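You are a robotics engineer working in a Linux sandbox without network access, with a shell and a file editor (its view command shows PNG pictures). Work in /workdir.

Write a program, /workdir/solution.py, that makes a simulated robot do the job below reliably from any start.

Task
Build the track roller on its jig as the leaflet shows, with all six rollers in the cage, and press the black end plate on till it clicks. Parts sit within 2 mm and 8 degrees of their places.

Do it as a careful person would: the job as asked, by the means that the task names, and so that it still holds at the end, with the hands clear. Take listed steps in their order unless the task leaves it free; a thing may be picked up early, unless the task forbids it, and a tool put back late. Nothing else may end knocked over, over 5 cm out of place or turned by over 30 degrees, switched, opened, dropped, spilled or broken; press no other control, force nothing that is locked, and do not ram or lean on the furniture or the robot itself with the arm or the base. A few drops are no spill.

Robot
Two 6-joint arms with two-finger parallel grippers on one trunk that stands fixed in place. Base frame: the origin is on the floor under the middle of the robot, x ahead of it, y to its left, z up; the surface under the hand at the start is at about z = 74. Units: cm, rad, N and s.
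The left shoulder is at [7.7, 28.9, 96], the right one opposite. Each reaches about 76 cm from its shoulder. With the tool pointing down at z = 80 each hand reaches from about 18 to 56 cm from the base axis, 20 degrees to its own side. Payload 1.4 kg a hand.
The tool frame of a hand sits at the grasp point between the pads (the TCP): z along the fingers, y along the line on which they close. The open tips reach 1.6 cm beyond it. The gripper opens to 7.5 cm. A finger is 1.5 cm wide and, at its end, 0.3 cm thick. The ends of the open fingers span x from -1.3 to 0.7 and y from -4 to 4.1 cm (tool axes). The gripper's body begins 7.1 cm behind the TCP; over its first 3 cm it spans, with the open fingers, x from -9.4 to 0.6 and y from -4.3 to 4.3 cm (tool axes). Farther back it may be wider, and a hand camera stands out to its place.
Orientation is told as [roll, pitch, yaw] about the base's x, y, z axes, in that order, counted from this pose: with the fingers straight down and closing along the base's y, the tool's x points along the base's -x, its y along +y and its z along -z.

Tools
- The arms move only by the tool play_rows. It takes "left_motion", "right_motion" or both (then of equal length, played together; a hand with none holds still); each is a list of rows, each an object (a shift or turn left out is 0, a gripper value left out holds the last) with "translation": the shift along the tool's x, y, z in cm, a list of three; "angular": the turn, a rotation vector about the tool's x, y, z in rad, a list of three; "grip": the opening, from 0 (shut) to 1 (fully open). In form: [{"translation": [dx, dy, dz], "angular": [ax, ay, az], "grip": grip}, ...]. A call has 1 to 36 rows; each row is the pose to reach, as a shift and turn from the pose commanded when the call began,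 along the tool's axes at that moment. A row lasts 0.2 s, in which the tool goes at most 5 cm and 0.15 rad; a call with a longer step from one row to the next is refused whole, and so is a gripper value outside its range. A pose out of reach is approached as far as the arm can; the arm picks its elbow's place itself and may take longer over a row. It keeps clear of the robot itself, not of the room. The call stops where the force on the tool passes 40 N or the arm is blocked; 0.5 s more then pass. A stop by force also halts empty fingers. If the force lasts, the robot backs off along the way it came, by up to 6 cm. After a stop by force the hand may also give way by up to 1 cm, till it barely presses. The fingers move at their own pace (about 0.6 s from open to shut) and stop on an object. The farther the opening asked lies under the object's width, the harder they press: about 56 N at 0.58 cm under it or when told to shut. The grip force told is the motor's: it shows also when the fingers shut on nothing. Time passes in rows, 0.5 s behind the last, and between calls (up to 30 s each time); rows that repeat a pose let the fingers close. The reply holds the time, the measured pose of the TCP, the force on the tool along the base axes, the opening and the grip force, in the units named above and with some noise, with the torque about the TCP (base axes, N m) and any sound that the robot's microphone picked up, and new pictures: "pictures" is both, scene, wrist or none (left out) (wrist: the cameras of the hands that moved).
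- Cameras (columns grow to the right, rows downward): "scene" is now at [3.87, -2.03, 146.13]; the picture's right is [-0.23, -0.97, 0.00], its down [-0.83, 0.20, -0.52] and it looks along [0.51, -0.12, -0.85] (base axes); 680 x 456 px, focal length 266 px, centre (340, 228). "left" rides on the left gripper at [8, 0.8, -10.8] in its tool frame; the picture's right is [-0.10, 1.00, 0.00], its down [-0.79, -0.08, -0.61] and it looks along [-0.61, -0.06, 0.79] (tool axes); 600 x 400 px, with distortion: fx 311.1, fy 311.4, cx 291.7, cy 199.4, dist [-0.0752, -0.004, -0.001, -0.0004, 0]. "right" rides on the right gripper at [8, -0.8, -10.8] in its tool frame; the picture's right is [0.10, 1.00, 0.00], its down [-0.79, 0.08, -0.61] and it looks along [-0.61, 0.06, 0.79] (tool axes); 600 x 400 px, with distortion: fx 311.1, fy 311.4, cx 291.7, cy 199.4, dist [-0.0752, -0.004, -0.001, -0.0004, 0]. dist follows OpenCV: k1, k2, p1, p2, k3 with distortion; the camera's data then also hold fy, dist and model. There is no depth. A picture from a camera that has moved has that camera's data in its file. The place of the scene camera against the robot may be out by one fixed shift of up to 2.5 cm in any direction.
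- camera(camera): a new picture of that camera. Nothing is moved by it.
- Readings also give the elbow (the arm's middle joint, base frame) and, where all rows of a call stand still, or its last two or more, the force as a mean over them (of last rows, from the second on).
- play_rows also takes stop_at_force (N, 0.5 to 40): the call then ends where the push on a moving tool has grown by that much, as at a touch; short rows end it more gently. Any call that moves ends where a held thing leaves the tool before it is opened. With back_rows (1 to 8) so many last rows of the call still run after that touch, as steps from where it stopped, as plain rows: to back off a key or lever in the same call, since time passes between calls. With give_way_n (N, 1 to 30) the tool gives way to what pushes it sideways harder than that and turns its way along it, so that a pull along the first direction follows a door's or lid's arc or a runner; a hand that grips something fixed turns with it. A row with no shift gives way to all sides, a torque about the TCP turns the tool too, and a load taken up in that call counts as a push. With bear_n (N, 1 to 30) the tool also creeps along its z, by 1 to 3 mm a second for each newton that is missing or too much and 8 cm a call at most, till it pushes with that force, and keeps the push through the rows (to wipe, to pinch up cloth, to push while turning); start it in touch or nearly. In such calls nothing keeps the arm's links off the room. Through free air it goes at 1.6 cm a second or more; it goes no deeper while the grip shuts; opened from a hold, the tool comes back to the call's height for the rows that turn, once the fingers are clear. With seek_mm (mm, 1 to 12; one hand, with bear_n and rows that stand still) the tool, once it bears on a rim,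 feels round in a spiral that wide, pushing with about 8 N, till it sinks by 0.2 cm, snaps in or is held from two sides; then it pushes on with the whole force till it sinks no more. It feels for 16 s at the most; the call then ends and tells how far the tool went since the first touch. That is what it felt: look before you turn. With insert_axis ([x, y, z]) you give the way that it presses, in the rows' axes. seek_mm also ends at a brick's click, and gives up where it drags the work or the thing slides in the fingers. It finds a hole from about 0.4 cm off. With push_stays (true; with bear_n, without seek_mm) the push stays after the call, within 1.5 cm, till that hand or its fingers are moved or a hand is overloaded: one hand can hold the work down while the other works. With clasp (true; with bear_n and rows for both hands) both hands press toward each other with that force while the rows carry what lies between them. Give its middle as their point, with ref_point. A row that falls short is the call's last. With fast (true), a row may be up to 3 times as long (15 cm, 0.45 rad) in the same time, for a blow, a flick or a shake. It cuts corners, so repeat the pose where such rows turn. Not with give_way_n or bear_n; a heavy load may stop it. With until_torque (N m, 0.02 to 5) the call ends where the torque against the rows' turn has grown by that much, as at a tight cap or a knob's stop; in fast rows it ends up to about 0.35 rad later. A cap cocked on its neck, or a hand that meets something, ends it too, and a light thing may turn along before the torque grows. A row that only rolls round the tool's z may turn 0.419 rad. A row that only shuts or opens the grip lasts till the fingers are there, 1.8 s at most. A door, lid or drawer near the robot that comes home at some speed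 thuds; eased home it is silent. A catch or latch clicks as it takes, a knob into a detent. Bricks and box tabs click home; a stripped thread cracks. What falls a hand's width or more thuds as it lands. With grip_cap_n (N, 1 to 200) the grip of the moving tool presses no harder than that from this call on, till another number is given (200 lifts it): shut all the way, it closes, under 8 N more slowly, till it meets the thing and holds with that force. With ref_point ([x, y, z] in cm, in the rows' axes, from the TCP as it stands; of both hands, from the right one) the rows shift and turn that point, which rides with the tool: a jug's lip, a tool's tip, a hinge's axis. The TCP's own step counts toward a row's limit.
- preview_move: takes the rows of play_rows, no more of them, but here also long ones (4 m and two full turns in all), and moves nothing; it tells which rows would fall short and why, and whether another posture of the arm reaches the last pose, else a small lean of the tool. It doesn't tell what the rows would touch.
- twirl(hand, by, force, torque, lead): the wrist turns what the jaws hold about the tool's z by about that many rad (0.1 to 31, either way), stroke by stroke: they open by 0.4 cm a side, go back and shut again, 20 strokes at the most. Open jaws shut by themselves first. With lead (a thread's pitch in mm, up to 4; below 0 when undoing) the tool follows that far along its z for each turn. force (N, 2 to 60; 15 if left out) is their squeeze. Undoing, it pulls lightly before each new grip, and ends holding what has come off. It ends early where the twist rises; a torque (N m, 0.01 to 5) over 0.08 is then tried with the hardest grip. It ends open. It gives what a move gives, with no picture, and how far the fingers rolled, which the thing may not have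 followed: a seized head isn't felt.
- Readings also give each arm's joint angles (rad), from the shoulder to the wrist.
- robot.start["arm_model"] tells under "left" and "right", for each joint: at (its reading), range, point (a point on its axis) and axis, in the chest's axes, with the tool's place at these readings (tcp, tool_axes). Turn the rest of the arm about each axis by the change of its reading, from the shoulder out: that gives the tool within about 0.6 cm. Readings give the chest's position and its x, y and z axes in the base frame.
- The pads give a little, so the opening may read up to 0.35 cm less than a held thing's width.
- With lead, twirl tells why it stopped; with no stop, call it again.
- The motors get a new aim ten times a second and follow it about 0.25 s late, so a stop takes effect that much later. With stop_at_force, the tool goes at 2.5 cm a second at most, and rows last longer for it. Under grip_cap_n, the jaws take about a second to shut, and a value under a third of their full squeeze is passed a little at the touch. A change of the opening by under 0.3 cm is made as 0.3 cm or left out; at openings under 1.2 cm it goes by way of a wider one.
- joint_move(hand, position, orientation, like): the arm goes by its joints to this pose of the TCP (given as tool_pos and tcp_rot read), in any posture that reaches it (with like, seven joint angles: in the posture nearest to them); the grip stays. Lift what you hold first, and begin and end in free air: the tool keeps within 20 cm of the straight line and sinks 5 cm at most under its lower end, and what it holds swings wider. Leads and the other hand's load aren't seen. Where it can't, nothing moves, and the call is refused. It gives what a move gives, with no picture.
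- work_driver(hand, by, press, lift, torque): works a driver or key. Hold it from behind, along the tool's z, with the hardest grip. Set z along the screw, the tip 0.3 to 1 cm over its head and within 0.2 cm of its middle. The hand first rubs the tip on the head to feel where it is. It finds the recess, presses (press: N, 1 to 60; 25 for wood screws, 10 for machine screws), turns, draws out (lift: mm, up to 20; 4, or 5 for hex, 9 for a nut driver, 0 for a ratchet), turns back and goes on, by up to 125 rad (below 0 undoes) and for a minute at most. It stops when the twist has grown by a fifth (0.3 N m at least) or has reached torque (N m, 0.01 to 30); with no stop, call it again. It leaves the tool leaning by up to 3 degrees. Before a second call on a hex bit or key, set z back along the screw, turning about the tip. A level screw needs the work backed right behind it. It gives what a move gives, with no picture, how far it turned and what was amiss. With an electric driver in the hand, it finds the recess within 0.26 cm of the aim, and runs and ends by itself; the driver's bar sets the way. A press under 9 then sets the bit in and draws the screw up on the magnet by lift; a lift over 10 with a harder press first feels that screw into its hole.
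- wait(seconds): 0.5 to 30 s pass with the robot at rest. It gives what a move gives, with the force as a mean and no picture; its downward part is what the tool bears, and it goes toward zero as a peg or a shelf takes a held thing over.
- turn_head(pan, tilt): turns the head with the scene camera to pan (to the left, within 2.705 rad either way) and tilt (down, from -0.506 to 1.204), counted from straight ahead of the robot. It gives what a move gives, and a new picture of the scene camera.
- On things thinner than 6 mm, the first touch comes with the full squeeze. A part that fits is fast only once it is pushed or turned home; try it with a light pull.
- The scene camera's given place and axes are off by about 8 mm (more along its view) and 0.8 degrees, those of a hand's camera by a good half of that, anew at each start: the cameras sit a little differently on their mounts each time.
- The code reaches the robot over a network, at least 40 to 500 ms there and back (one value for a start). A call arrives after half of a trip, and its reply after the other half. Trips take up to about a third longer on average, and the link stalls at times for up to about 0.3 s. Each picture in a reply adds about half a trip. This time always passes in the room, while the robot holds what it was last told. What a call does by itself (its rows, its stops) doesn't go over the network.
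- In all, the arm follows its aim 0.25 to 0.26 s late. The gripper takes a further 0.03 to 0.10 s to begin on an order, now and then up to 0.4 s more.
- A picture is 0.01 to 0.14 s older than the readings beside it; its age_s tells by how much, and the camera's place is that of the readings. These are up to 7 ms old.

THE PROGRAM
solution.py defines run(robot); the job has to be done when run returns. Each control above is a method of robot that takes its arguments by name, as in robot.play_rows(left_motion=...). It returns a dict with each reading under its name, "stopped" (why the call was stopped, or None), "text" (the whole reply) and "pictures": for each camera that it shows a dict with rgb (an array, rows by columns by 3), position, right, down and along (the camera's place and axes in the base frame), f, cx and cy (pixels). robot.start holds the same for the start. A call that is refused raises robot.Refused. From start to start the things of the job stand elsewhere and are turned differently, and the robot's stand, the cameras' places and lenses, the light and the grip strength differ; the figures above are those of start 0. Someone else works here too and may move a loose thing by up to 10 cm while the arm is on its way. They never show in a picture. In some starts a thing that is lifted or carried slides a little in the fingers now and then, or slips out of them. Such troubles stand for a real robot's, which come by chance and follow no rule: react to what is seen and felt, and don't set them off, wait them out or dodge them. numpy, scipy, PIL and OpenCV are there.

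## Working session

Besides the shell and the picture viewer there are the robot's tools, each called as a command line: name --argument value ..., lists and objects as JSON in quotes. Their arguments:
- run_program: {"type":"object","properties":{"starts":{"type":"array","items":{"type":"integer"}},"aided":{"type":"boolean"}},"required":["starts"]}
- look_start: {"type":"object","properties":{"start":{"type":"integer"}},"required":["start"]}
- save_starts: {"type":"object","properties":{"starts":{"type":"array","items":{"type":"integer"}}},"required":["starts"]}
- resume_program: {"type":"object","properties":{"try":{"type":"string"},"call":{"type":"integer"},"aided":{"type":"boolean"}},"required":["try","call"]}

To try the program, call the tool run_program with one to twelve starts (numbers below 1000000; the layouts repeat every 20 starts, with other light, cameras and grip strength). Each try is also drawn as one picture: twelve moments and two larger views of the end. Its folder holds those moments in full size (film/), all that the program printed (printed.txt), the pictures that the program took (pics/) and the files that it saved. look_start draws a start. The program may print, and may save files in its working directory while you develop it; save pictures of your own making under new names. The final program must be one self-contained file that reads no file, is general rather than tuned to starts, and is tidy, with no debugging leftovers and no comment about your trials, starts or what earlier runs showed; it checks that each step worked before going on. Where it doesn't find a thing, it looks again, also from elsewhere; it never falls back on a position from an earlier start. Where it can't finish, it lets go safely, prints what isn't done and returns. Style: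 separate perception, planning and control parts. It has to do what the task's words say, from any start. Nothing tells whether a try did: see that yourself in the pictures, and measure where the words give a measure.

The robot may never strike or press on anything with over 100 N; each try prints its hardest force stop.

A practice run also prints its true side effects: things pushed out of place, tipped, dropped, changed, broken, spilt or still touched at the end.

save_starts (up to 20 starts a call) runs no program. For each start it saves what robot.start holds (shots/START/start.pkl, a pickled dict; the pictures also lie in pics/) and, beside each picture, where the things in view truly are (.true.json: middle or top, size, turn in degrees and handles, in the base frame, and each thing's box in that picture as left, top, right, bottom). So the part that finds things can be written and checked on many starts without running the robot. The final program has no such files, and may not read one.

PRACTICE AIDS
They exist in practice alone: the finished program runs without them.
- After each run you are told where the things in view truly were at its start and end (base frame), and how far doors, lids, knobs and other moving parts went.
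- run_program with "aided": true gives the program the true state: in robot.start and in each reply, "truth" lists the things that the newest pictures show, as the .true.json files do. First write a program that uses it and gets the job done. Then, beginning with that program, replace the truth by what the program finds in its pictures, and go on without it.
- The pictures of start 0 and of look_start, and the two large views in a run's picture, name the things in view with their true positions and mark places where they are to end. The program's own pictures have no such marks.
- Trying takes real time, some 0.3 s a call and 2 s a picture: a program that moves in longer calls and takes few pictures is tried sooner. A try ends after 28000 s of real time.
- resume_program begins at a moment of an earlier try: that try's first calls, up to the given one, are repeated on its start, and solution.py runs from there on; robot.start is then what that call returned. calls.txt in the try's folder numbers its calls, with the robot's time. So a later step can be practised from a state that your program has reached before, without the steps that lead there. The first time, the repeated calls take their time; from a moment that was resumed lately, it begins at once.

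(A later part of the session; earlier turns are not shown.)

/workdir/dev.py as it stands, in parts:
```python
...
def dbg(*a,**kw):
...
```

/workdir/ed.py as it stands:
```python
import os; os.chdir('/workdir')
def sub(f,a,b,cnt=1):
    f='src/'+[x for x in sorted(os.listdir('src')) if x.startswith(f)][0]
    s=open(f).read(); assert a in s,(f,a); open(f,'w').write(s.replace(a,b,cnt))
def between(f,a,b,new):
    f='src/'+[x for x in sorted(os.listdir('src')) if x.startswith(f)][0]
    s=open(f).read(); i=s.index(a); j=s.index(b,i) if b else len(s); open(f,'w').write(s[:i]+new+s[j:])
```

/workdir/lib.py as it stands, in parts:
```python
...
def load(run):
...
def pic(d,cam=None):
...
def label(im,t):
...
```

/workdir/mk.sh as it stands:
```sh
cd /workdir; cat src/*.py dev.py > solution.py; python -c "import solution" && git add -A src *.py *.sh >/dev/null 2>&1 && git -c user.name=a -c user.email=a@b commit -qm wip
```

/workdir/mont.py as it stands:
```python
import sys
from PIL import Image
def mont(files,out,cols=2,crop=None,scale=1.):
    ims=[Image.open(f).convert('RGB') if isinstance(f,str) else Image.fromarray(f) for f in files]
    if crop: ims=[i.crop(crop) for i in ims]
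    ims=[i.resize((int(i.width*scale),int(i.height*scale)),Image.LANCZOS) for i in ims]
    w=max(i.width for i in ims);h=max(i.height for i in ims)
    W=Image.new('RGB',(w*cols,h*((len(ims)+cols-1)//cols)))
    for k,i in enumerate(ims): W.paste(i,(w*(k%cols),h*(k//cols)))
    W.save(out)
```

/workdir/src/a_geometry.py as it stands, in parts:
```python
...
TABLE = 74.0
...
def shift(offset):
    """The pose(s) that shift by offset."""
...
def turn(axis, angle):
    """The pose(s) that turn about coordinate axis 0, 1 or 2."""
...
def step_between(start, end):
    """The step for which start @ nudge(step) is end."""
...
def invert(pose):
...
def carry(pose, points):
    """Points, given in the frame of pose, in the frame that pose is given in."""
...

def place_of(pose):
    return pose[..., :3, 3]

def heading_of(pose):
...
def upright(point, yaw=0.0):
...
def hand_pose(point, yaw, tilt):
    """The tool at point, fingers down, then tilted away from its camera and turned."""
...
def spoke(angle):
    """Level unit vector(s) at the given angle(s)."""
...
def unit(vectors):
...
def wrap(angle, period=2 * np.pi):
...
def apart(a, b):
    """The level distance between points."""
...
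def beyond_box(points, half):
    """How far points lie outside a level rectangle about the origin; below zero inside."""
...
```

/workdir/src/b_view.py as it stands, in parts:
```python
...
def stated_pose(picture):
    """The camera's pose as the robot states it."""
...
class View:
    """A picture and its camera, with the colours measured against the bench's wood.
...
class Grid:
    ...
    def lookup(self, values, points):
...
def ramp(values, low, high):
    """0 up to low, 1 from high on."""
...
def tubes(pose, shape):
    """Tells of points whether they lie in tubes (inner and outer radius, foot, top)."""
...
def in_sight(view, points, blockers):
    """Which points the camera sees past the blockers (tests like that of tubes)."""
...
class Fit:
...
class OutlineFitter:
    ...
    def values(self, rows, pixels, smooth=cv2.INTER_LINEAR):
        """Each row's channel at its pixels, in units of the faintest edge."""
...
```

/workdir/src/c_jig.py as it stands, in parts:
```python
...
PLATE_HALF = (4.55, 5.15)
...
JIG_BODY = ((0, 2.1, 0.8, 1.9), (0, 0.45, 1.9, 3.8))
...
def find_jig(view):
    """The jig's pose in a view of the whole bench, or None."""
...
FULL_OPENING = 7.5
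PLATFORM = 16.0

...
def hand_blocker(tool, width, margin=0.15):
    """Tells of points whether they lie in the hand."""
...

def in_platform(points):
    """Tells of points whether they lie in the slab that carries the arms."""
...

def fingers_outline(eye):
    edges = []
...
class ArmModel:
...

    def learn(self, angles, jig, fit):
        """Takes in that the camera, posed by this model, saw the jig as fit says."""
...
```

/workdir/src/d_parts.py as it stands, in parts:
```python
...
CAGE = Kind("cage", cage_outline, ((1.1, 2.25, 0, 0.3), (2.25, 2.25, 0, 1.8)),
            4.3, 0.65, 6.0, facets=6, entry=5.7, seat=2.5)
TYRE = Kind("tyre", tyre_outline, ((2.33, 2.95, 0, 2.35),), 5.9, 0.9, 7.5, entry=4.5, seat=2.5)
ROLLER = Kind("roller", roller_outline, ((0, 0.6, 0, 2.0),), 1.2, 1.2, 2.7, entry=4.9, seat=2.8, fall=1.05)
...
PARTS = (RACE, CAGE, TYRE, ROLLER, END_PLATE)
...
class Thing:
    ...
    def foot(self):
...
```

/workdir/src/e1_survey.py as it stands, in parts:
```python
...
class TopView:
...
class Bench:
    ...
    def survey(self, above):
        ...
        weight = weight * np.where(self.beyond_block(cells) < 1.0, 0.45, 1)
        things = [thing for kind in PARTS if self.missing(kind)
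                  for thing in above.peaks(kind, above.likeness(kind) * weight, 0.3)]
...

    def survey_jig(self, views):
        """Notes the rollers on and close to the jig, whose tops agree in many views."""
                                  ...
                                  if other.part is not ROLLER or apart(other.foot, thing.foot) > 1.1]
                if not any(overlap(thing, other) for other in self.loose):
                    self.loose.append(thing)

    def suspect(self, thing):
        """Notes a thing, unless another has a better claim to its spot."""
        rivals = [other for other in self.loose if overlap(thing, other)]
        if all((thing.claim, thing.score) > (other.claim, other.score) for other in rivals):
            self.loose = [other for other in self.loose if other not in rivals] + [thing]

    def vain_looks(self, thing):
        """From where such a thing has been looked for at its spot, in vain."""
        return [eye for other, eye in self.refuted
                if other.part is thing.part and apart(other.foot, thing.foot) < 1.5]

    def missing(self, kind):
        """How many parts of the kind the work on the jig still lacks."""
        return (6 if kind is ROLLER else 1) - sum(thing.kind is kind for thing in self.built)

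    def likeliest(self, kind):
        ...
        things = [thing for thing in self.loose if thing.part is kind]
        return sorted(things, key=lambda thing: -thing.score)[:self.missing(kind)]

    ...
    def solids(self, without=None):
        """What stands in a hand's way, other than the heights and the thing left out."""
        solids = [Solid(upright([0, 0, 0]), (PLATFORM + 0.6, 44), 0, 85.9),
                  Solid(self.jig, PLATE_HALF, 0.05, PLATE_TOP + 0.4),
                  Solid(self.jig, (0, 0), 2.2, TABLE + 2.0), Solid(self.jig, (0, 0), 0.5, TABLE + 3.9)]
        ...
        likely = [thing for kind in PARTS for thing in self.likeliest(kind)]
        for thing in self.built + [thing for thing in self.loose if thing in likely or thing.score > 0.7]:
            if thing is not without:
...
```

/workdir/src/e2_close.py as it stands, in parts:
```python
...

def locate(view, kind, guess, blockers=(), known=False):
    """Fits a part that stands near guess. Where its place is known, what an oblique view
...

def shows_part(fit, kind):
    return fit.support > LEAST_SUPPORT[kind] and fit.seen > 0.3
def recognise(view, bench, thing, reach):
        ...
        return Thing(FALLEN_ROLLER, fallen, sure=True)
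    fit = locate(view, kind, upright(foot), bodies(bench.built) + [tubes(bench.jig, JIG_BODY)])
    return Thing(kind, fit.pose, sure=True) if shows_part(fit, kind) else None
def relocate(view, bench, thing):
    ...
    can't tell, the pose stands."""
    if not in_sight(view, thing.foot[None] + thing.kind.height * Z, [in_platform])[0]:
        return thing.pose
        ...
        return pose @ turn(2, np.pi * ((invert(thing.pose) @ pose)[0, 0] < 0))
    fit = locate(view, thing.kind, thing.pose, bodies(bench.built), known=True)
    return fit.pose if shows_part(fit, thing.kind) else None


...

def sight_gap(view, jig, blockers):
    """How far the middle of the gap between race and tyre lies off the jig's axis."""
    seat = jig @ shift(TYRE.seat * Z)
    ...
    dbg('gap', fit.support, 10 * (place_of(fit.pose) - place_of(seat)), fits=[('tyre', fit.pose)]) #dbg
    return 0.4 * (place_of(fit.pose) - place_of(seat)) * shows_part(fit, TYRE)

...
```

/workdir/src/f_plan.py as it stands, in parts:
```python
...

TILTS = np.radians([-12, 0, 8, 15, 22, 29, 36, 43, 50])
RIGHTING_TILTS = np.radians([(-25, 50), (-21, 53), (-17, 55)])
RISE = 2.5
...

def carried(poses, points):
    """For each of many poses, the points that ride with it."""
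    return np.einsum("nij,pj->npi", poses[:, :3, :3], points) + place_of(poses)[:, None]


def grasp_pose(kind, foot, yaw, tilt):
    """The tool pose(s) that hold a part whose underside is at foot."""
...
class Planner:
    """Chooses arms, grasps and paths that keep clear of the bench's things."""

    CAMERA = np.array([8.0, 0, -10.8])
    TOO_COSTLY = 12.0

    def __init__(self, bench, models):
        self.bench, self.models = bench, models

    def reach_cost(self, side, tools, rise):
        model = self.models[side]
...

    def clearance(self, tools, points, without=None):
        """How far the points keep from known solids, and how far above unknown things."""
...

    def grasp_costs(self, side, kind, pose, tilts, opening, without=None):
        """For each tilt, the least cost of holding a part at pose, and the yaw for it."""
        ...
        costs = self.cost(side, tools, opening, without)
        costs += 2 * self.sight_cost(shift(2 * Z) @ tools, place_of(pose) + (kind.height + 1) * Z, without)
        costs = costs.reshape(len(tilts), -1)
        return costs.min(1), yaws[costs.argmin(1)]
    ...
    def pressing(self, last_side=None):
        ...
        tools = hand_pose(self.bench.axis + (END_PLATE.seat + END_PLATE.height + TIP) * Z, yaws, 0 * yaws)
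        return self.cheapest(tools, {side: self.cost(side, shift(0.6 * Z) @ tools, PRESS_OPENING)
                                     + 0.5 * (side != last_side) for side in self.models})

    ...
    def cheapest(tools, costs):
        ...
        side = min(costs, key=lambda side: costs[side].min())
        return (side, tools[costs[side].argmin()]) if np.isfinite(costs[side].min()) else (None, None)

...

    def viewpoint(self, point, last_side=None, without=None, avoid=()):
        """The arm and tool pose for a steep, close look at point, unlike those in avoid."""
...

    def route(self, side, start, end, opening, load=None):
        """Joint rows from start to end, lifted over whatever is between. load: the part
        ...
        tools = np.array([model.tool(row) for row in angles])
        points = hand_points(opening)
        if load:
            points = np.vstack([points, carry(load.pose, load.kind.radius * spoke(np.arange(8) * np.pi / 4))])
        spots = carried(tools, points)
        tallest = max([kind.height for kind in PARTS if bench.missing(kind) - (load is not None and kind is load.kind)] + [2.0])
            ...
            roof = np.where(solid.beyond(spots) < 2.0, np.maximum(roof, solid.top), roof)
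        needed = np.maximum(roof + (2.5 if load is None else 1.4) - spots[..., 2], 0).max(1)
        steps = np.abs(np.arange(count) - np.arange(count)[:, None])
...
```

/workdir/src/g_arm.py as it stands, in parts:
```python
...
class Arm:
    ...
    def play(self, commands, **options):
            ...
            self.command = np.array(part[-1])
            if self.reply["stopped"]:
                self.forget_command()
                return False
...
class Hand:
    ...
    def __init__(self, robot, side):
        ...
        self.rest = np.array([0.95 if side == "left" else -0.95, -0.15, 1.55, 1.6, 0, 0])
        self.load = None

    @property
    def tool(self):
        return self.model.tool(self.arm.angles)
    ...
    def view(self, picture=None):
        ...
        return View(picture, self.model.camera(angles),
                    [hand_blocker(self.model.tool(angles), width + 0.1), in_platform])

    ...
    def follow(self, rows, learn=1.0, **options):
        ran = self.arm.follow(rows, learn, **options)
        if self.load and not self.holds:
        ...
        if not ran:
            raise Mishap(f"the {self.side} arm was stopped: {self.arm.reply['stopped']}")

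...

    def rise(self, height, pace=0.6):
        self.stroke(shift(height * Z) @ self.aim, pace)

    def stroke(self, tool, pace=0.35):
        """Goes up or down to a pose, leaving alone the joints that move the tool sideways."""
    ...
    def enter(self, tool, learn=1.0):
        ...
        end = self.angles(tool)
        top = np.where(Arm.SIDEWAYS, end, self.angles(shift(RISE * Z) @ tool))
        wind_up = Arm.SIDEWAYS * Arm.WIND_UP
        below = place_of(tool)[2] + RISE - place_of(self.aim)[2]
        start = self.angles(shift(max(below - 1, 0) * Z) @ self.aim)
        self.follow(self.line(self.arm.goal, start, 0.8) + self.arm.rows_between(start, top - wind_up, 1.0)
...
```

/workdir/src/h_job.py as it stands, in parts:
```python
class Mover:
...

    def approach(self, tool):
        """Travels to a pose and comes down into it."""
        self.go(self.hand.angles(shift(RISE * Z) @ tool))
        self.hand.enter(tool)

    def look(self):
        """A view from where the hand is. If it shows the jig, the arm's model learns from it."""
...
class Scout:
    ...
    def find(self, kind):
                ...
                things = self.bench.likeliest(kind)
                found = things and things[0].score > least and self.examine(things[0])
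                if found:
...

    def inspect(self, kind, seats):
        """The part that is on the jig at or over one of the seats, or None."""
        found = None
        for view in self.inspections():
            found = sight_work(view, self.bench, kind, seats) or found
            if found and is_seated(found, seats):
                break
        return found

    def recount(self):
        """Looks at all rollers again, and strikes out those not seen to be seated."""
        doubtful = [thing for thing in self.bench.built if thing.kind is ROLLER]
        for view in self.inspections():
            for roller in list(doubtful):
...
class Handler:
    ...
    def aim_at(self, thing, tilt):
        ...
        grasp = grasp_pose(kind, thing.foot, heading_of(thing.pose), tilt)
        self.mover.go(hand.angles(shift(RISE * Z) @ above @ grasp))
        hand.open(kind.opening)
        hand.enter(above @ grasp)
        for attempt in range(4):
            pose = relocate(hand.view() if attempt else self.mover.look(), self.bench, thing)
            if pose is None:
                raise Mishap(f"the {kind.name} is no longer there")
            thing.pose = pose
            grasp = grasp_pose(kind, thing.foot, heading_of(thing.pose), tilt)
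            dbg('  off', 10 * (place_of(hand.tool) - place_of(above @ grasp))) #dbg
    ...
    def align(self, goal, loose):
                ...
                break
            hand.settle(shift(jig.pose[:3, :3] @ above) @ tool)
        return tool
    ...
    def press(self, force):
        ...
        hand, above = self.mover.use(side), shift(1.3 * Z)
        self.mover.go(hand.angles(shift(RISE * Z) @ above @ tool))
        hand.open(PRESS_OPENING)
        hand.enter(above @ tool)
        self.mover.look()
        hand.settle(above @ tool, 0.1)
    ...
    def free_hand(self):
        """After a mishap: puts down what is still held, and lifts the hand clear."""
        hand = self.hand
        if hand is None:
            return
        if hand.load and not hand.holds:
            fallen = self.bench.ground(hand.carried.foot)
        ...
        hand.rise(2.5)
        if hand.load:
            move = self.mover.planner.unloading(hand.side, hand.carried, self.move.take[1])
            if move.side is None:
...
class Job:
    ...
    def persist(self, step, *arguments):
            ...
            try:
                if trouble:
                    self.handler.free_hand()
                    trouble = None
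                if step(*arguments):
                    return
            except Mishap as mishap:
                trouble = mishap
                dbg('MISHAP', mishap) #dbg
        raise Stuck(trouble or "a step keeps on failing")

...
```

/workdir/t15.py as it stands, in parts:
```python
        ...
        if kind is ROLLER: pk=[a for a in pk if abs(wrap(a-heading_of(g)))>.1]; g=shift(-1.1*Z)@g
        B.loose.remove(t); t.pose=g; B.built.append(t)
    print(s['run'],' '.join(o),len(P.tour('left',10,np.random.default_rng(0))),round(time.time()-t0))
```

```bash
cd /workdir && python - <<'E'
from lib import *
L=load('019_start117')
H=[d for d in L if d['call']=='turn_head']
def hv(d,jig=None):
    p=pic(d,'scene'); view=View(p,stated_pose(p)); seen=find_jig(view)
    if jig is None: jig=upright(np.r_[place_of(seen)[:2],TABLE],wrap(heading_of(seen),np.pi))
    seen = seen @ turn(2, np.pi * np.rint((heading_of(jig) - heading_of(seen)) / np.pi))
    view.pose=jig@invert(seen)@view.pose; return view,jig,seen
v,jig,_=hv(H[0]); B=Bench(v,jig)
print([(t.kind.name,t.foot[:2].round(1),round(t.score,2)) for t in B.loose])
for d in H[1:]:
    v2,_,seen=hv(d,jig); print(np.degrees(heading_of(seen)),np.degrees(heading_of(jig)))
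    a=TopView([v2],(44,0),48); print([(t.foot[:2].round(1),round(t.score,2)) for t in a.peaks(TYRE,a.likeness(TYRE),0.2)])
d=L[144]; v=View(pic(d),d['pose'],[hand_blocker(d['tool'],7.6),in_platform]); ims=[label(pic(d)['rgb'],144)]
B.loose=[t for t in B.loose if t.kind is not TYRE]; B.survey(TopView([v],[59.4,11,74],16))
print([(t.kind.name,t.foot[:2].round(1),round(t.score,2)) for t in B.loose])
for d in L[145:]:
    if 'pose' in d and d['pictures'] and len(ims)<9: ims.append(label(pic(d)['rgb'],d['n']))
mont(ims,'a.png',3)
E
```

```text
[('cage', array([ 41.2, -13.8]), 1.0), ('end plate', array([30.2,  7.2]), 1.0), ('inner race', array([47.4, 18.8]), 0.93), ('tyre', array([59.4, 11. ]), 0.85), ('roller', array([38.6, 11.4]), 0.97), ('roller', array([35.6,  4.2]), 0.94), ('roller', array([35.2, -0.8]), 0.92), ('roller', array([ 55.6, -13.4]), 0.83), ('inner race', array([ 37.4, -22.4]), 0.47), ('cage', array([81.8, 10.4]), 0.46), ('inner race', array([ 29.8, -14.6]), 0.46), ('cage', array([ 65.4, -14.8]), 0.44), ('roller', array([ 47.2, -20.4]), 0.43), ('roller', array([ 74.2, -14.2]), 0.42), ('inner race', array([36.4, 48. ]), 0.38), ('roller', array([34.6, -9.6]), 0.36), ('roller', array([ 71., -11.]), 0.35), ('inner race', array([ 45.4, -30. ]), 0.34), ('roller', array([25. , -7.6]), 0.33), ('roller', array([75.6,  1. ]), 0.33), ('inner race', array([31.8, 35.6]), 0.31)]
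44.95326584316408 45.0136691185249
[(array([59.4, 11. ]), 0.86), (array([24.6, 41.4]), 0.34), (array([ 73.4, -21.4]), 0.33), (array([39.8,  5.8]), 0.27), (array([ 25.4, -12. ]), 0.26)]
44.90955736823826 45.0136691185249
[(array([59.4, 11.2]), 0.83), (array([28.6, 37.2]), 0.34), (array([40. ,  5.6]), 0.32), (array([ 73.6, -21.6]), 0.32), (array([ 26., -12.]), 0.26)]
[('cage', array([ 41.2, -13.8]), 1.0), ('end plate', array([30.2,  7.2]), 1.0), ('inner race', array([47.4, 18.8]), 0.93), ('roller', array([38.6, 11.4]), 0.97), ('roller', array([35.6,  4.2]), 0.94), ('roller', array([35.2, -0.8]), 0.92), ('roller', array([ 55.6, -13.4]), 0.83), ('inner race', array([ 37.4, -22.4]), 0.47), ('cage', array([81.8, 10.4]), 0.46), ('inner race', array([ 29.8, -14.6]), 0.46), ('cage', array([ 65.4, -14.8]), 0.44), ('roller', array([ 47.2, -20.4]), 0.43), ('roller', array([ 74.2, -14.2]), 0.42), ('inner race', array([36.4, 48. ]), 0.38), ('roller', array([34.6, -9.6]), 0.36), ('roller', array([ 71., -11.]), 0.35), ('inner race', array([ 45.4, -30. ]), 0.34), ('roller', array([25. , -7.6]), 0.33), ('roller', array([75.6,  1. ]), 0.33), ('inner race', array([31.8, 35.6]), 0.31), ('roller', array([49.2, 27. ]), 0.34)]
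```

View /workdir/a.png

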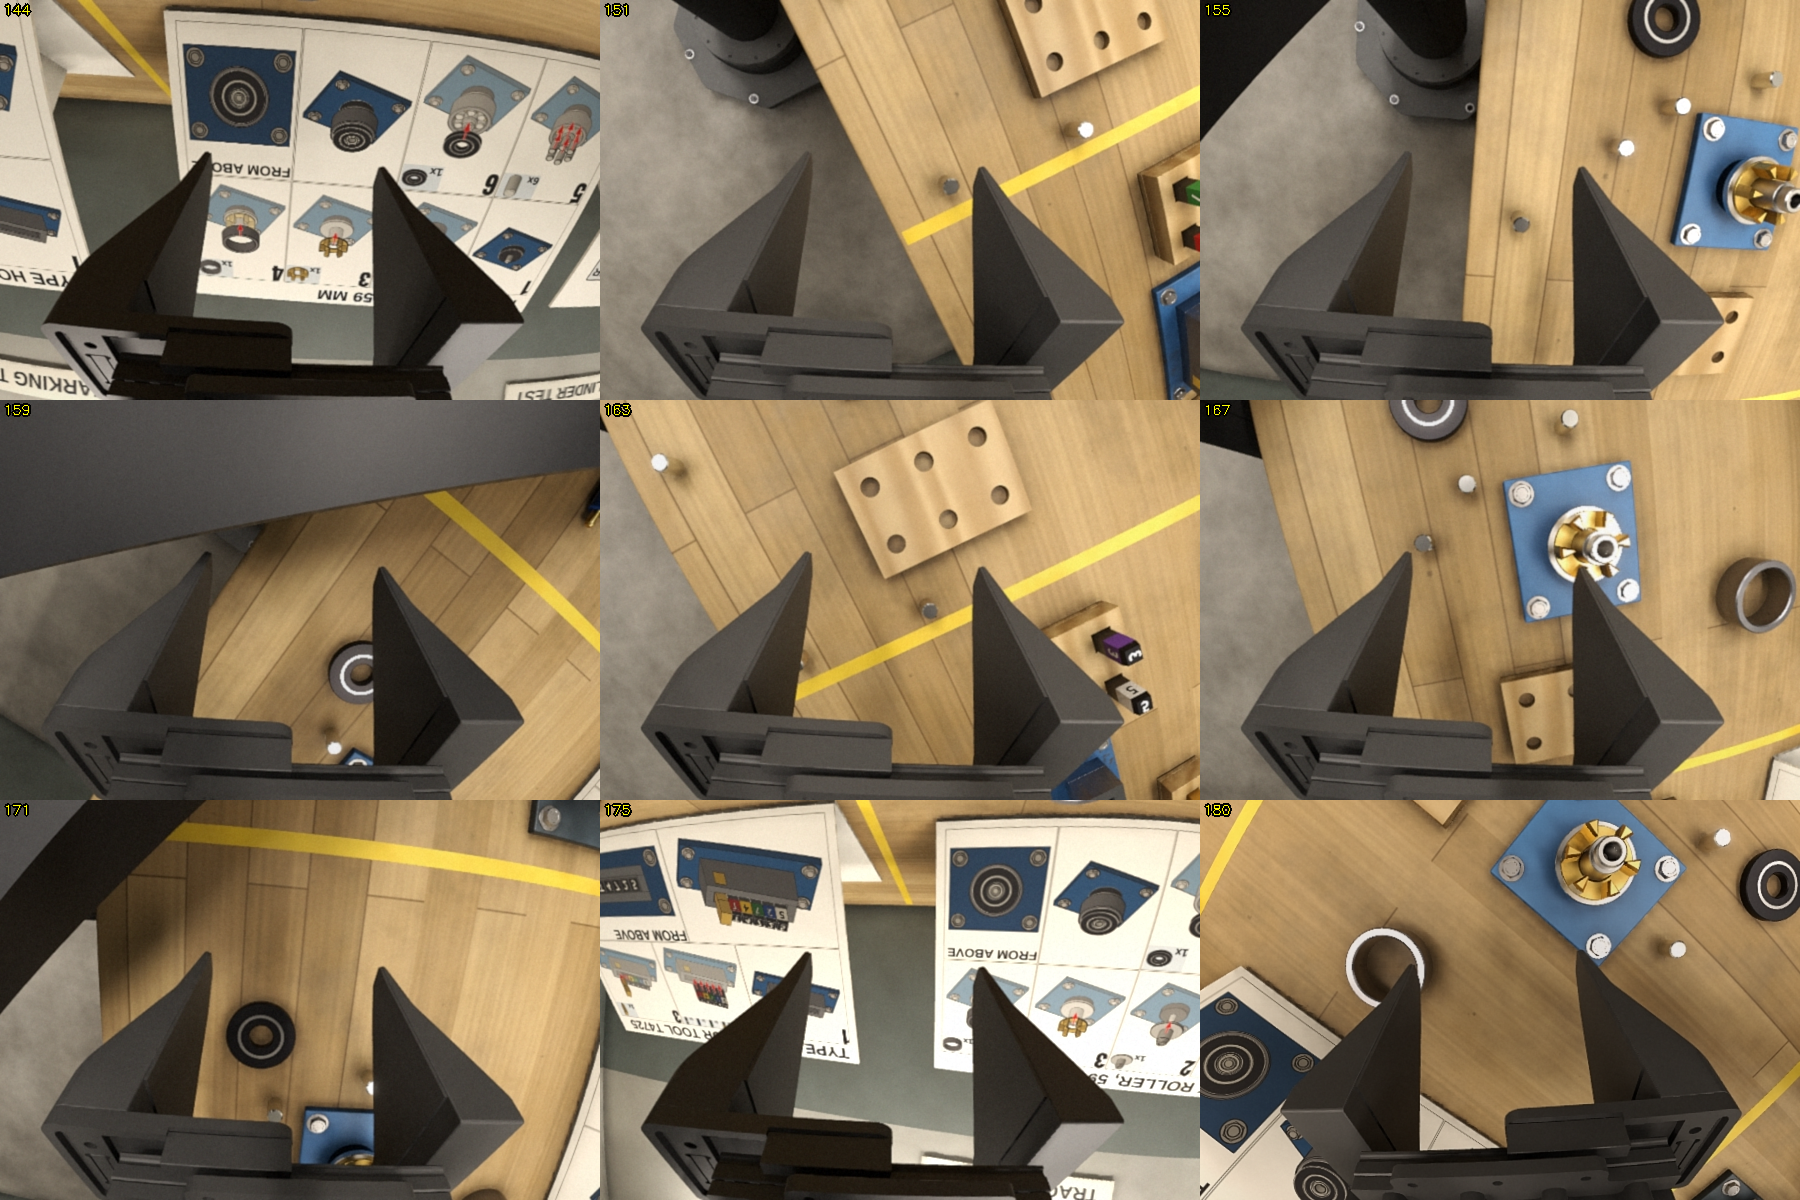

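```bash
cd /workdir && cat > e1.py <<'E'
from ed import *
# ---- platform in the arm's own frames
between('c_','def in_platform(points):','def fingers_outline','''def off_platform(points):
    """How far points of the base frame keep from the slab that carries the arms."""
    return beyond_box(points[..., ::2] - (0, PLATFORM_TOP - 2.75), (PLATFORM, 2.75))


''')
sub('c_','PLATFORM = 16.0','PLATFORM, PLATFORM_TOP = 16.0, 85.5')
sub('c_','''    def learn(self, angles, jig, fit):''','''    def in_platform(self, points):
        return off_platform(points - self.errors[12:15]) < 0.2

    def on_base(self, tools, points):
        """Where points that ride with the tool poses are in the base frame: truly, and as
        the motors reckon."""
        return np.stack([carried(tools, points) - self.errors[12:15],
                         carried(self.kin.tool(self.angles(tools)), points)])

    def learn(self, angles, jig, fit):''')
between('f_','def carried(poses, points):','def grasp_pose','''def skin(opening, load=None):
    """Points on the hand and round the part it holds, in the tool's frame."""
    if load is None:
        return hand_points(opening)
    rim = load.kind.radius * spoke(np.arange(8) * np.pi / 4)
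    return np.vstack([hand_points(opening), carry(load.pose, rim)])


def stand_off(model, tool, points):
    """How far the tool has to move out to pass the platform on its way up or down."""
    spots = model.on_base(tool[None], points)
    return float(np.max((PLATFORM + 2.3 - spots[..., 0])[spots[..., 2] < PLATFORM_TOP + 0.5], initial=0))


''')
sub('a_','def place_of(pose):','''def carried(poses, points):
    """For each of many poses, the points that ride with it."""
    return np.einsum("nij,pj->npi", poses[:, :3, :3], points) + place_of(poses)[:, None]


def place_of(pose):''')
sub('f_','TILTS = np.radians([-12, 0,','TILTS = np.radians([-24, -12, 0,')
between('f_','    def clearance(self','    def grasp_costs','''    def clearance(self, side, tools, points, without=None):
        """How far the points keep from known solids, and how far above unknown things.
        The robot itself insists on a gap at the platform."""
        spots = carried(tools, points)
        room = np.where(points[:, 2] < -3, spots[..., 2] - TABLE - 0.5, 9).min(1)
        for solid in self.bench.solids(without):
            near = solid.beyond(place_of(tools)) < 18
            if near.any():
                room[near] = np.minimum(room[near], solid.distance(spots[near]).min(1))
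        for height in (0, 3):
            true, reckoned = off_platform(self.models[side].on_base(shift(height * Z) @ tools, points))
            gap = np.where(points[:, 2] < -4, 1.5, 0.9)
            room = np.minimum(room, np.minimum(true - 0.4, reckoned - gap).min(1))
        heights = self.bench.grid.lookup(self.bench.heights, spots)
        return room, np.where(heights > 0, spots[..., 2] - TABLE - heights, 9).min(1)

    def sight_cost(self, side, tools, point, without=None):
        """Above zero where something stands between the camera and the point."""
        model = self.models[side]
        rays = point + (place_of(tools @ model.mount())[:, None] - point) * np.linspace(0.1, 1, 25)[:, None]
        room = np.min([solid.distance(rays) for solid in self.bench.solids(without)]
                      + [off_platform(rays - model.errors[12:15]) - 0.5], axis=0)
        return ramp(-room.min(1), -1.0, 0.0)

    def cost(self, side, tools, opening, without=None, rise=6.0):
        """How awkward each pose is for an arm; infinite where it can't be taken."""
        costs = self.reach_cost(side, tools, rise)
        able = np.isfinite(costs)
        if able.any():
            room, headroom = self.clearance(side, tools[able], hand_points(opening), without)
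            costs[able] += (np.where(room > 0.12, 0.8 / (np.clip(room, 0, 2) + 0.1), np.inf)
                            + 2 * np.maximum(1.5 - headroom, 0))
        for failed in self.failures[side]:
            alike = np.einsum("nij,ij->n", tools[:, :3, :3], failed[:3, :3]) > 1 + 2 * np.cos(0.4)
            costs += 2.0 * (alike & (apart(place_of(tools), place_of(failed)) < 3.5))
        return costs

''')
sub('f_','''    CAMERA = np.array([8.0, 0, -10.8])
''','')
sub('f_','''    """Chooses arms, grasps and paths that keep clear of the bench's things."""
''','''    """Chooses arms, grasps and paths that keep clear of the bench's things. It shuns poses
    like those in failures."""
''')
sub('f_','''        self.bench, self.models = bench, models
''','''        self.bench, self.models = bench, models
        self.failures = {side: [] for side in models}
''')
sub('f_','''        costs += 2 * self.sight_cost(shift(2 * Z) @ tools, place_of(pose) + (kind.height + 1) * Z, without)
''','''        raised = shift(2 * Z) @ tools
        costs += 2 * self.sight_cost(side, raised, place_of(pose) + (kind.height + 1) * Z, without)
        if apart(place_of(pose), self.bench.axis) < 3:
            jig = invert(raised @ self.models[side].mount()) @ self.bench.jig
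            costs += 3 * ramp(-jig[:, 1, 3] / jig[:, 2, 3], 0.38, 0.6)
''')
between('f_','    def viewpoint(self','    def route(','''    def aimed(self, side, point, yaws, tilts, aims):
        """Tool poses in which the point lies at aims, given in the camera's frame."""
        return hand_pose(point, yaws, tilts) @ shift(-carry(self.models[side].mount(), aims))

    def viewpoint(self, point, last_side=None, without=None, avoid=()):
        """The arm and tool pose for a steep, close look at point, unlike those in avoid."""
        yaws, tilts, slopes, ranges = (values.ravel() for values in np.meshgrid(
            np.radians(np.arange(0, 360, 15)), np.radians(np.arange(-25, 51, 12.5)),
            (-0.3, -0.17), (17.5, 21, 25)))
        tools, costs = {}, {}
        for side, model in self.models.items():
            tools[side] = self.aimed(side, point, yaws, tilts, ranges[:, None] * (Z + np.outer(slopes, Y)))
            eyes = place_of(tools[side] @ model.mount())
            costs[side] = (self.cost(side, tools[side], FULL_OPENING, rise=RISE) + 0.15 * ranges
                           + 3 * apart(eyes, point) / np.maximum(eyes[:, 2] - point[2], 1)
                           + 8 * self.sight_cost(side, tools[side], point, without)
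                           + sum(4 * ramp(-np.linalg.norm(eyes - eye, axis=1), -12, -4) for eye in avoid)
                           + 1.5 * (side != last_side))
        return self.cheapest(tools, costs)

    def tour(self, side, count, rng):
        """Tool poses from which the arm's camera sees the jig in many different ways."""
        yaws, tilts, across, down, ranges = rng.uniform(
            (-np.pi, -0.4, -0.35, -0.38, 18), (np.pi, 0.6, 0.35, -0.25, 27), (4000, 5)).T
        aims = unit(np.c_[across, down, np.ones_like(down)]) * ranges[:, None]
        tools = self.aimed(side, self.bench.axis + Z, yaws, tilts, aims)
        tools = tools[self.reach_cost(side, tools, RISE) < 1.5]
        room, headroom = self.clearance(side, tools, hand_points(FULL_OPENING))
        tools = tools[(room > 3.0) & (headroom > 3.5) & (tools[:, 2, 3] > TABLE + 9)][:count]
        return tools[np.argsort(self.models[side].angles(tools)[:, 5])]

''')
sub('f_','''        return self.cheapest(tools, {side: self.cost(side, shift(0.6 * Z) @ tools, PRESS_OPENING)
                                     + 0.5 * (side != last_side) for side in self.models})''','''        costs = {side: self.cost(side, shift(0.6 * Z) @ tools, PRESS_OPENING) + 0.5 * (side != last_side)
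                 for side in self.models}
        return self.cheapest(dict.fromkeys(costs, tools), costs)''')
sub('f_','(side, tools[costs[side].argmin()])','(side, tools[side][costs[side].argmin()])')
sub('f_','''        points = hand_points(opening)
        if load:
            points = np.vstack([points, carry(load.pose, load.kind.radius * spoke(np.arange(8) * np.pi / 4))])
''','''        points = skin(opening, load)
''')
sub('f_','''        needed = np.maximum(roof''','''        roof[model.on_base(tools, points)[..., 0].min(0) < PLATFORM + 1.9] = PLATFORM_TOP + 0.8
        needed = np.maximum(roof''')
sub('e1','''[Solid(upright([0, 0, 0]), (PLATFORM + 0.6, 44), 0, 85.9),
                  Solid(self.jig, PLATE_HALF''','''[Solid(self.jig, PLATE_HALF''')
sub('g_','width + 0.1), in_platform])','width + 0.1), self.model.in_platform])')
sub('e2','''    if not in_sight(view, thing.foot[None] + thing.kind.height * Z, [in_platform])[0]:''','''    if not in_sight(view, thing.foot[None] + thing.kind.height * Z, view.blockers[1:])[0]:''')
# ---- the hand's rises slant away from the platform
between('g_','    def rise(self','    def stroke','''    def above(self, angles, height=RISE):
        """The angles that lift the tool by height, slanting away from the platform if that
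        is close. But for this, the joints that move the tool sideways stay as they are."""
        lifted = shift(height * Z) @ self.model.tool(angles)
        out = min(stand_off(self.model, lifted, skin(self.arm.width, self.load)), height)
        return self.angles(shift(out * X) @ lifted) + Arm.SIDEWAYS * (angles - self.angles(lifted))

    def rise(self, height):
        self.follow(self.line(self.arm.goal, self.above(self.arm.goal, max(height, 0)), 0.6), 0.0)

''')
sub('g_','''        top = np.where(Arm.SIDEWAYS, end, self.angles(shift(RISE * Z) @ tool))
        wind_up = Arm.SIDEWAYS * Arm.WIND_UP
''','''        top, wind_up = self.above(end), Arm.SIDEWAYS * Arm.WIND_UP
''')
sub('g_','start = self.angles(shift(max(below - 1, 0) * Z) @ self.aim)','start = self.above(self.arm.goal, max(below - 1, 0))')
sub('g_','''            if self.reply["stopped"]:
                self.forget_command()''','''            short = "out of reach" in self.reply["text"] and np.abs(self.angles - self.command).max() > 0.06
            if self.reply["stopped"] or short:
                self.forget_command()''')
sub('g_','''        ran = self.arm.follow(rows, learn, **options)''','''        self.errand = self.model.tool(rows[-1])
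        ran = self.arm.follow(rows, learn, **options)''')
sub('g_','''{self.arm.reply['stopped']}")''','''{self.arm.reply['stopped'] or 'out of reach'}")''')
sub('g_','''        self.load = None

    @property
    def tool''','''        self.load, self.errand = None, self.tool

    @property
    def tool''')
between('h_','    def approach(self','    def look(self','''    def approach(self, tool, opening=None):
        """Travels to a pose and comes down into it, with the fingers set to opening if given."""
        self.go(self.hand.above(self.hand.angles(tool)))
        if opening:
            self.hand.open(opening)
        self.hand.enter(tool)

''')
sub('h_','''        self.go(self.hand.angles(shift(RISE * Z) @ tool))
        self.hand.open(FULL_OPENING)
        self.hand.enter(tool)
''','''        self.approach(tool, FULL_OPENING)
''')
sub('h_','''        self.mover.go(hand.angles(shift(RISE * Z) @ above @ grasp))
        hand.open(kind.opening)
        hand.enter(above @ grasp)
''','''        self.mover.approach(above @ grasp, kind.opening)
''')
sub('h_','''        self.mover.go(hand.angles(shift(RISE * Z) @ above @ tool))
        hand.open(PRESS_OPENING)
        hand.enter(above @ tool)
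''','''        self.mover.approach(above @ tool, PRESS_OPENING)
''')
sub('h_','''        if opening:
            self.hand.open(opening)
        self.hand.enter(tool)''','''        if opening:
            self.hand.open(opening)
        self.hand.enter(tool)''')
sub('h_','''        """Travels to a pose and comes down into it, with the fingers set to opening if given."""
        self.go(self.hand.above(self.hand.angles(tool)))
        if opening:
            self.hand.open(opening)
''','''        """Travels to a pose and comes down into it, with the fingers set to opening if given."""
        if opening:
            self.hand.rise(0.0)
            self.hand.open(opening)
        self.go(self.hand.above(self.hand.angles(tool)))
''') if 0 else None
sub('h_','''                trouble = mishap
''','''                trouble = mishap
                self.planner.failures[self.mover.side].append(self.mover.hand.errand)
''')
sub('h_','''                if trouble:
                    self.handler.free_hand()
                    trouble = None
''','''                if trouble and self.handler.free_hand():
                    self.unchecked = False
                trouble = None
''')
sub('h_','''        """After a mishap: puts down what is still held, and lifts the hand clear."""
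        hand = self.hand
        if hand is None:
            return
''','''        """After a mishap: lifts the hand clear. Tells whether it had a part to put down."""
        hand = self.hand
        if hand is None:
            return False
''')
between('h_','''        if hand.load:
            move = self.mover.planner.unloading''','''
# ====''','''        if hand.load is None:
            return False
        move = self.mover.planner.unloading(hand.side, hand.carried, self.move.take[1])
        if move.side is None:
            raise Stuck(f"there is no room for the {hand.load.kind.name}")
        self.set_down(move)
        return True
''')
# ---- suspects
between('e1','        things = [thing for kind in PARTS if self.missing(kind)','    def survey_jig','''        for kind in filter(self.missing, PARTS):
            for thing in above.peaks(kind, above.likeness(kind) * weight, 0.3):
                self.suspect(thing)

''')
between('e1','    def suspect(self','    def vain_looks','''    def suspect(self, thing):
        """Notes a thing, unless its spot is known to be taken or it has been noted before."""
        rivals = [other for other in self.loose
                  if overlap(thing, other) and (other.sure or other.part is thing.part)]
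        if not any(other.sure or other.score > thing.score for other in rivals):
            self.loose = [other for other in self.loose if other not in rivals] + [thing]

    def credit(self, thing):
        """How likely a noted thing is to be the part that it looks like."""
        if thing.sure:
            return 1.0
        outdone = any(other.claim > thing.claim and overlap(thing, other) for other in self.loose)
        return thing.score * 0.6 ** len(self.vain_looks(thing)) * (0.3 if outdone else 1)

''')
sub('e1','key=lambda thing: -thing.score)[:self.missing(kind)]','key=self.credit, reverse=True)[:self.missing(kind)]')
sub('e1','if thing in likely or thing.score > 0.7]','if thing in likely or self.credit(thing) > 0.7]')
sub('e1','''                if not any(overlap(thing, other) for other in self.loose):
                    self.loose.append(thing)''','''                if not any(overlap(thing, other) and self.credit(other) > 0.5 for other in self.loose):
                    self.loose.append(thing)''')
sub('h_','things[0].score > least','self.bench.credit(things[0]) > least')
between('h_','    def inspect(self','    def recount','''    def inspect(self, kind, seats):
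        """The part that is on the jig at or over one of the seats, or None. That a roller
        stands proud has to show in two views."""
        amiss = []
        for view in self.inspections():
            found = sight_work(view, self.bench, kind, seats)
            if found and is_seated(found, seats):
                return found
            amiss += [found] if found else []
        twice = [thing for thing in amiss if sum(apart(thing.foot, other.foot) < 0.4 for other in amiss) > 1]
        return next(iter(twice if kind is ROLLER else amiss), None)

''')
# ---- align without the jig
sub('h_','''            if jig is None:
                raise Mishap("the jig doesn't show")
            wanted = jig.pose @ invert(bench.jig) @ goal
            if kind is ROLLER:
                wanted = shift(sight_gap(view, jig.pose, bodies([hand.carried, bench.built[0]]))) @ wanted
''','''            frame = jig.pose if jig else bench.jig
            wanted = frame @ invert(bench.jig) @ goal
            if kind is ROLLER:
                tyre = sight_tyre(view, frame, bodies([hand.carried, bench.built[0]]))
                wanted = shift((0.4 if jig else 1.0) * tyre) @ wanted
''')
sub('h_','shift(jig.pose[:3, :3] @ above)','shift(frame[:3, :3] @ above)')
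sub('e2','''def sight_gap(view, jig, blockers):
    """How far the middle of the gap between race and tyre lies off the jig's axis."""''','''def sight_tyre(view, jig, blockers):
    """How far the seated tyre lies off the jig's axis."""''')
sub('e2','return 0.4 * (place_of(fit.pose)','return (place_of(fit.pose)')
# ---- height by triangulation
between('e2','def locate(','def shows_part','''def locate(view, kind, guess, blockers=(), turns=(0.0,)):
    """Fits a part that stands near guess, starting from each of the turns."""
    spread = [0.8, 0.8, 0.01, 0.003, 0.003, 0.1 if kind is CAGE else 1e-4]
    fit = max((fit_part(view, kind, guess @ turn(2, angle), spread, 0.8, blockers=blockers)
               for angle in turns), key=lambda fit: fit.support)
    dbg('locate', kind.name, fit.support, fit.seen, 10 * step_between(guess, fit.pose)[:3], fits=[(kind.name, fit.pose)]) #dbg
    return Fit(upright(place_of(fit.pose), heading_of(fit.pose)), fit.support, fit.seen)


''')
sub('e2','''bodies(bench.built) + [tubes(bench.jig, JIG_BODY)])''','''bodies(bench.built) + [tubes(bench.jig, JIG_BODY)],
                 np.radians([0, 15, 30, -15] if kind is CAGE else [0]))''')
sub('e2','''bodies(bench.built), known=True)
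    return fit.pose if shows_part(fit, thing.kind) else None
''','''bodies(bench.built))
    return fit.pose if shows_part(fit, thing.kind) else None


def triangulate(view, seen, known):
    """A part seen at a slant lies somewhere along the line of sight. Slides it along that
    line, by a share, toward where it is known to stand."""
    sight = carry(seen, Z) - view.eye
    sight = sight / sight[2]
    gap = np.clip((place_of(known) - place_of(seen))[:2] @ sight[:2], -0.5, 0.5)
    return shift(gap / (1.0 + sight[:2] @ sight[:2]) * sight) @ seen
''')
sub('h_','''            pose = relocate(hand.view() if attempt else self.mover.look(), self.bench, thing)
''','''            view = hand.view() if attempt else self.mover.look()
            pose = relocate(view, self.bench, thing)
''')
sub('h_','''            thing.pose = pose
''','''            thing.pose = pose if attempt else triangulate(view, pose, thing.pose)
''')
E
python e1.py && sh mk.sh && sed -i 's/t.pose=g; B.built/t.pose=g; B.built/' t15.py && python t15.py 2>&1 | cut -c1-170
```

```text
(no output)
```

```bash
cd /workdir && cat mk.sh; ls runs | tr '\n' ' '; git status --short | head; git log --oneline | head -3; python t15.py 2>&1 | cut -c1-170
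```

```text
cd /workdir; cat src/*.py dev.py > solution.py; python -c "import solution" && git add -A src *.py *.sh >/dev/null 2>&1 && git -c user.name=a -c user.email=a@b commit -qm wip
002_start1 003_start2 004_start2 005_start2 006_start2 006_start22 007_start2 008_start2 009_start2 010_start100 010_start117 011_start100 011_start103 011_start114 011_start117 012_start102 012_start105 012_start107 012_start108 012_start110 012_start113 012_start118 012_start119 013_start3 014_start3 015_start105 016_start105 017_start105 018_start102 018_start105 019_start100 019_start103 019_start107 019_start117 020_start103 100 ra2.0l22 ca2.0r22 ty1.3r22 ll1.7r0 ll3.0l29 ll2.5r22 ll2.2r22 ll1.7r0 ll2.3r8 la1.5r8 10 10
103 UX R3.1l14 U4.5r-25 ra1.5r8 ca2.4l-12 ty0.9l8 ll1.6l8 ll1.7l8 ll1.9l8 ll1.6l0 ll2.0l22 ll2.0l22 la1.5l0 10 15
114 UX R4.4r14 U3.1r-17 ra1.6l14 ca1.2l14 ty2.6l36 ll1.9l22 ll2.1l22 ll2.5r22 ll2.7r29 ll4.2l22 ll3.3l14 la4.8r36 10 10
117 ra1.5l8 ca1.9r22 ty2.5l29 ll2.0l0 ll2.7r22 ll2.5r22 ll2.7l22 ll2.7l8 ll2.8l8 la1.4l8 10 12
Traceback (most recent call last):
  File "/workdir/t15.py", line 22, in <module>
    t=[t for t in B.loose if t.kind is kind][0]
      ~~~~~~~~~~~~~~~~~~~~~~~~~~~~~~~~~~~~~~^^^
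IndexError: list index out of rangebash: git: command not found
bash: git: command not found
```

```bash
cd /workdir && echo 'cd /workdir; cat src/*.py dev.py > solution.py; python -c "import solution" && mkdir -p bak && tar czf bak/src_$(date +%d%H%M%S).tgz src' > mk.sh && sh mk.sh && python -m pyflakes solution.py 2>&1 | head; df -h /workdir | tail -1; du -sh runs
```

```text
python3.13: No module named pyflakes
/dev/vda        252G  3.2G   78G   4% /
1.2G	runs
```

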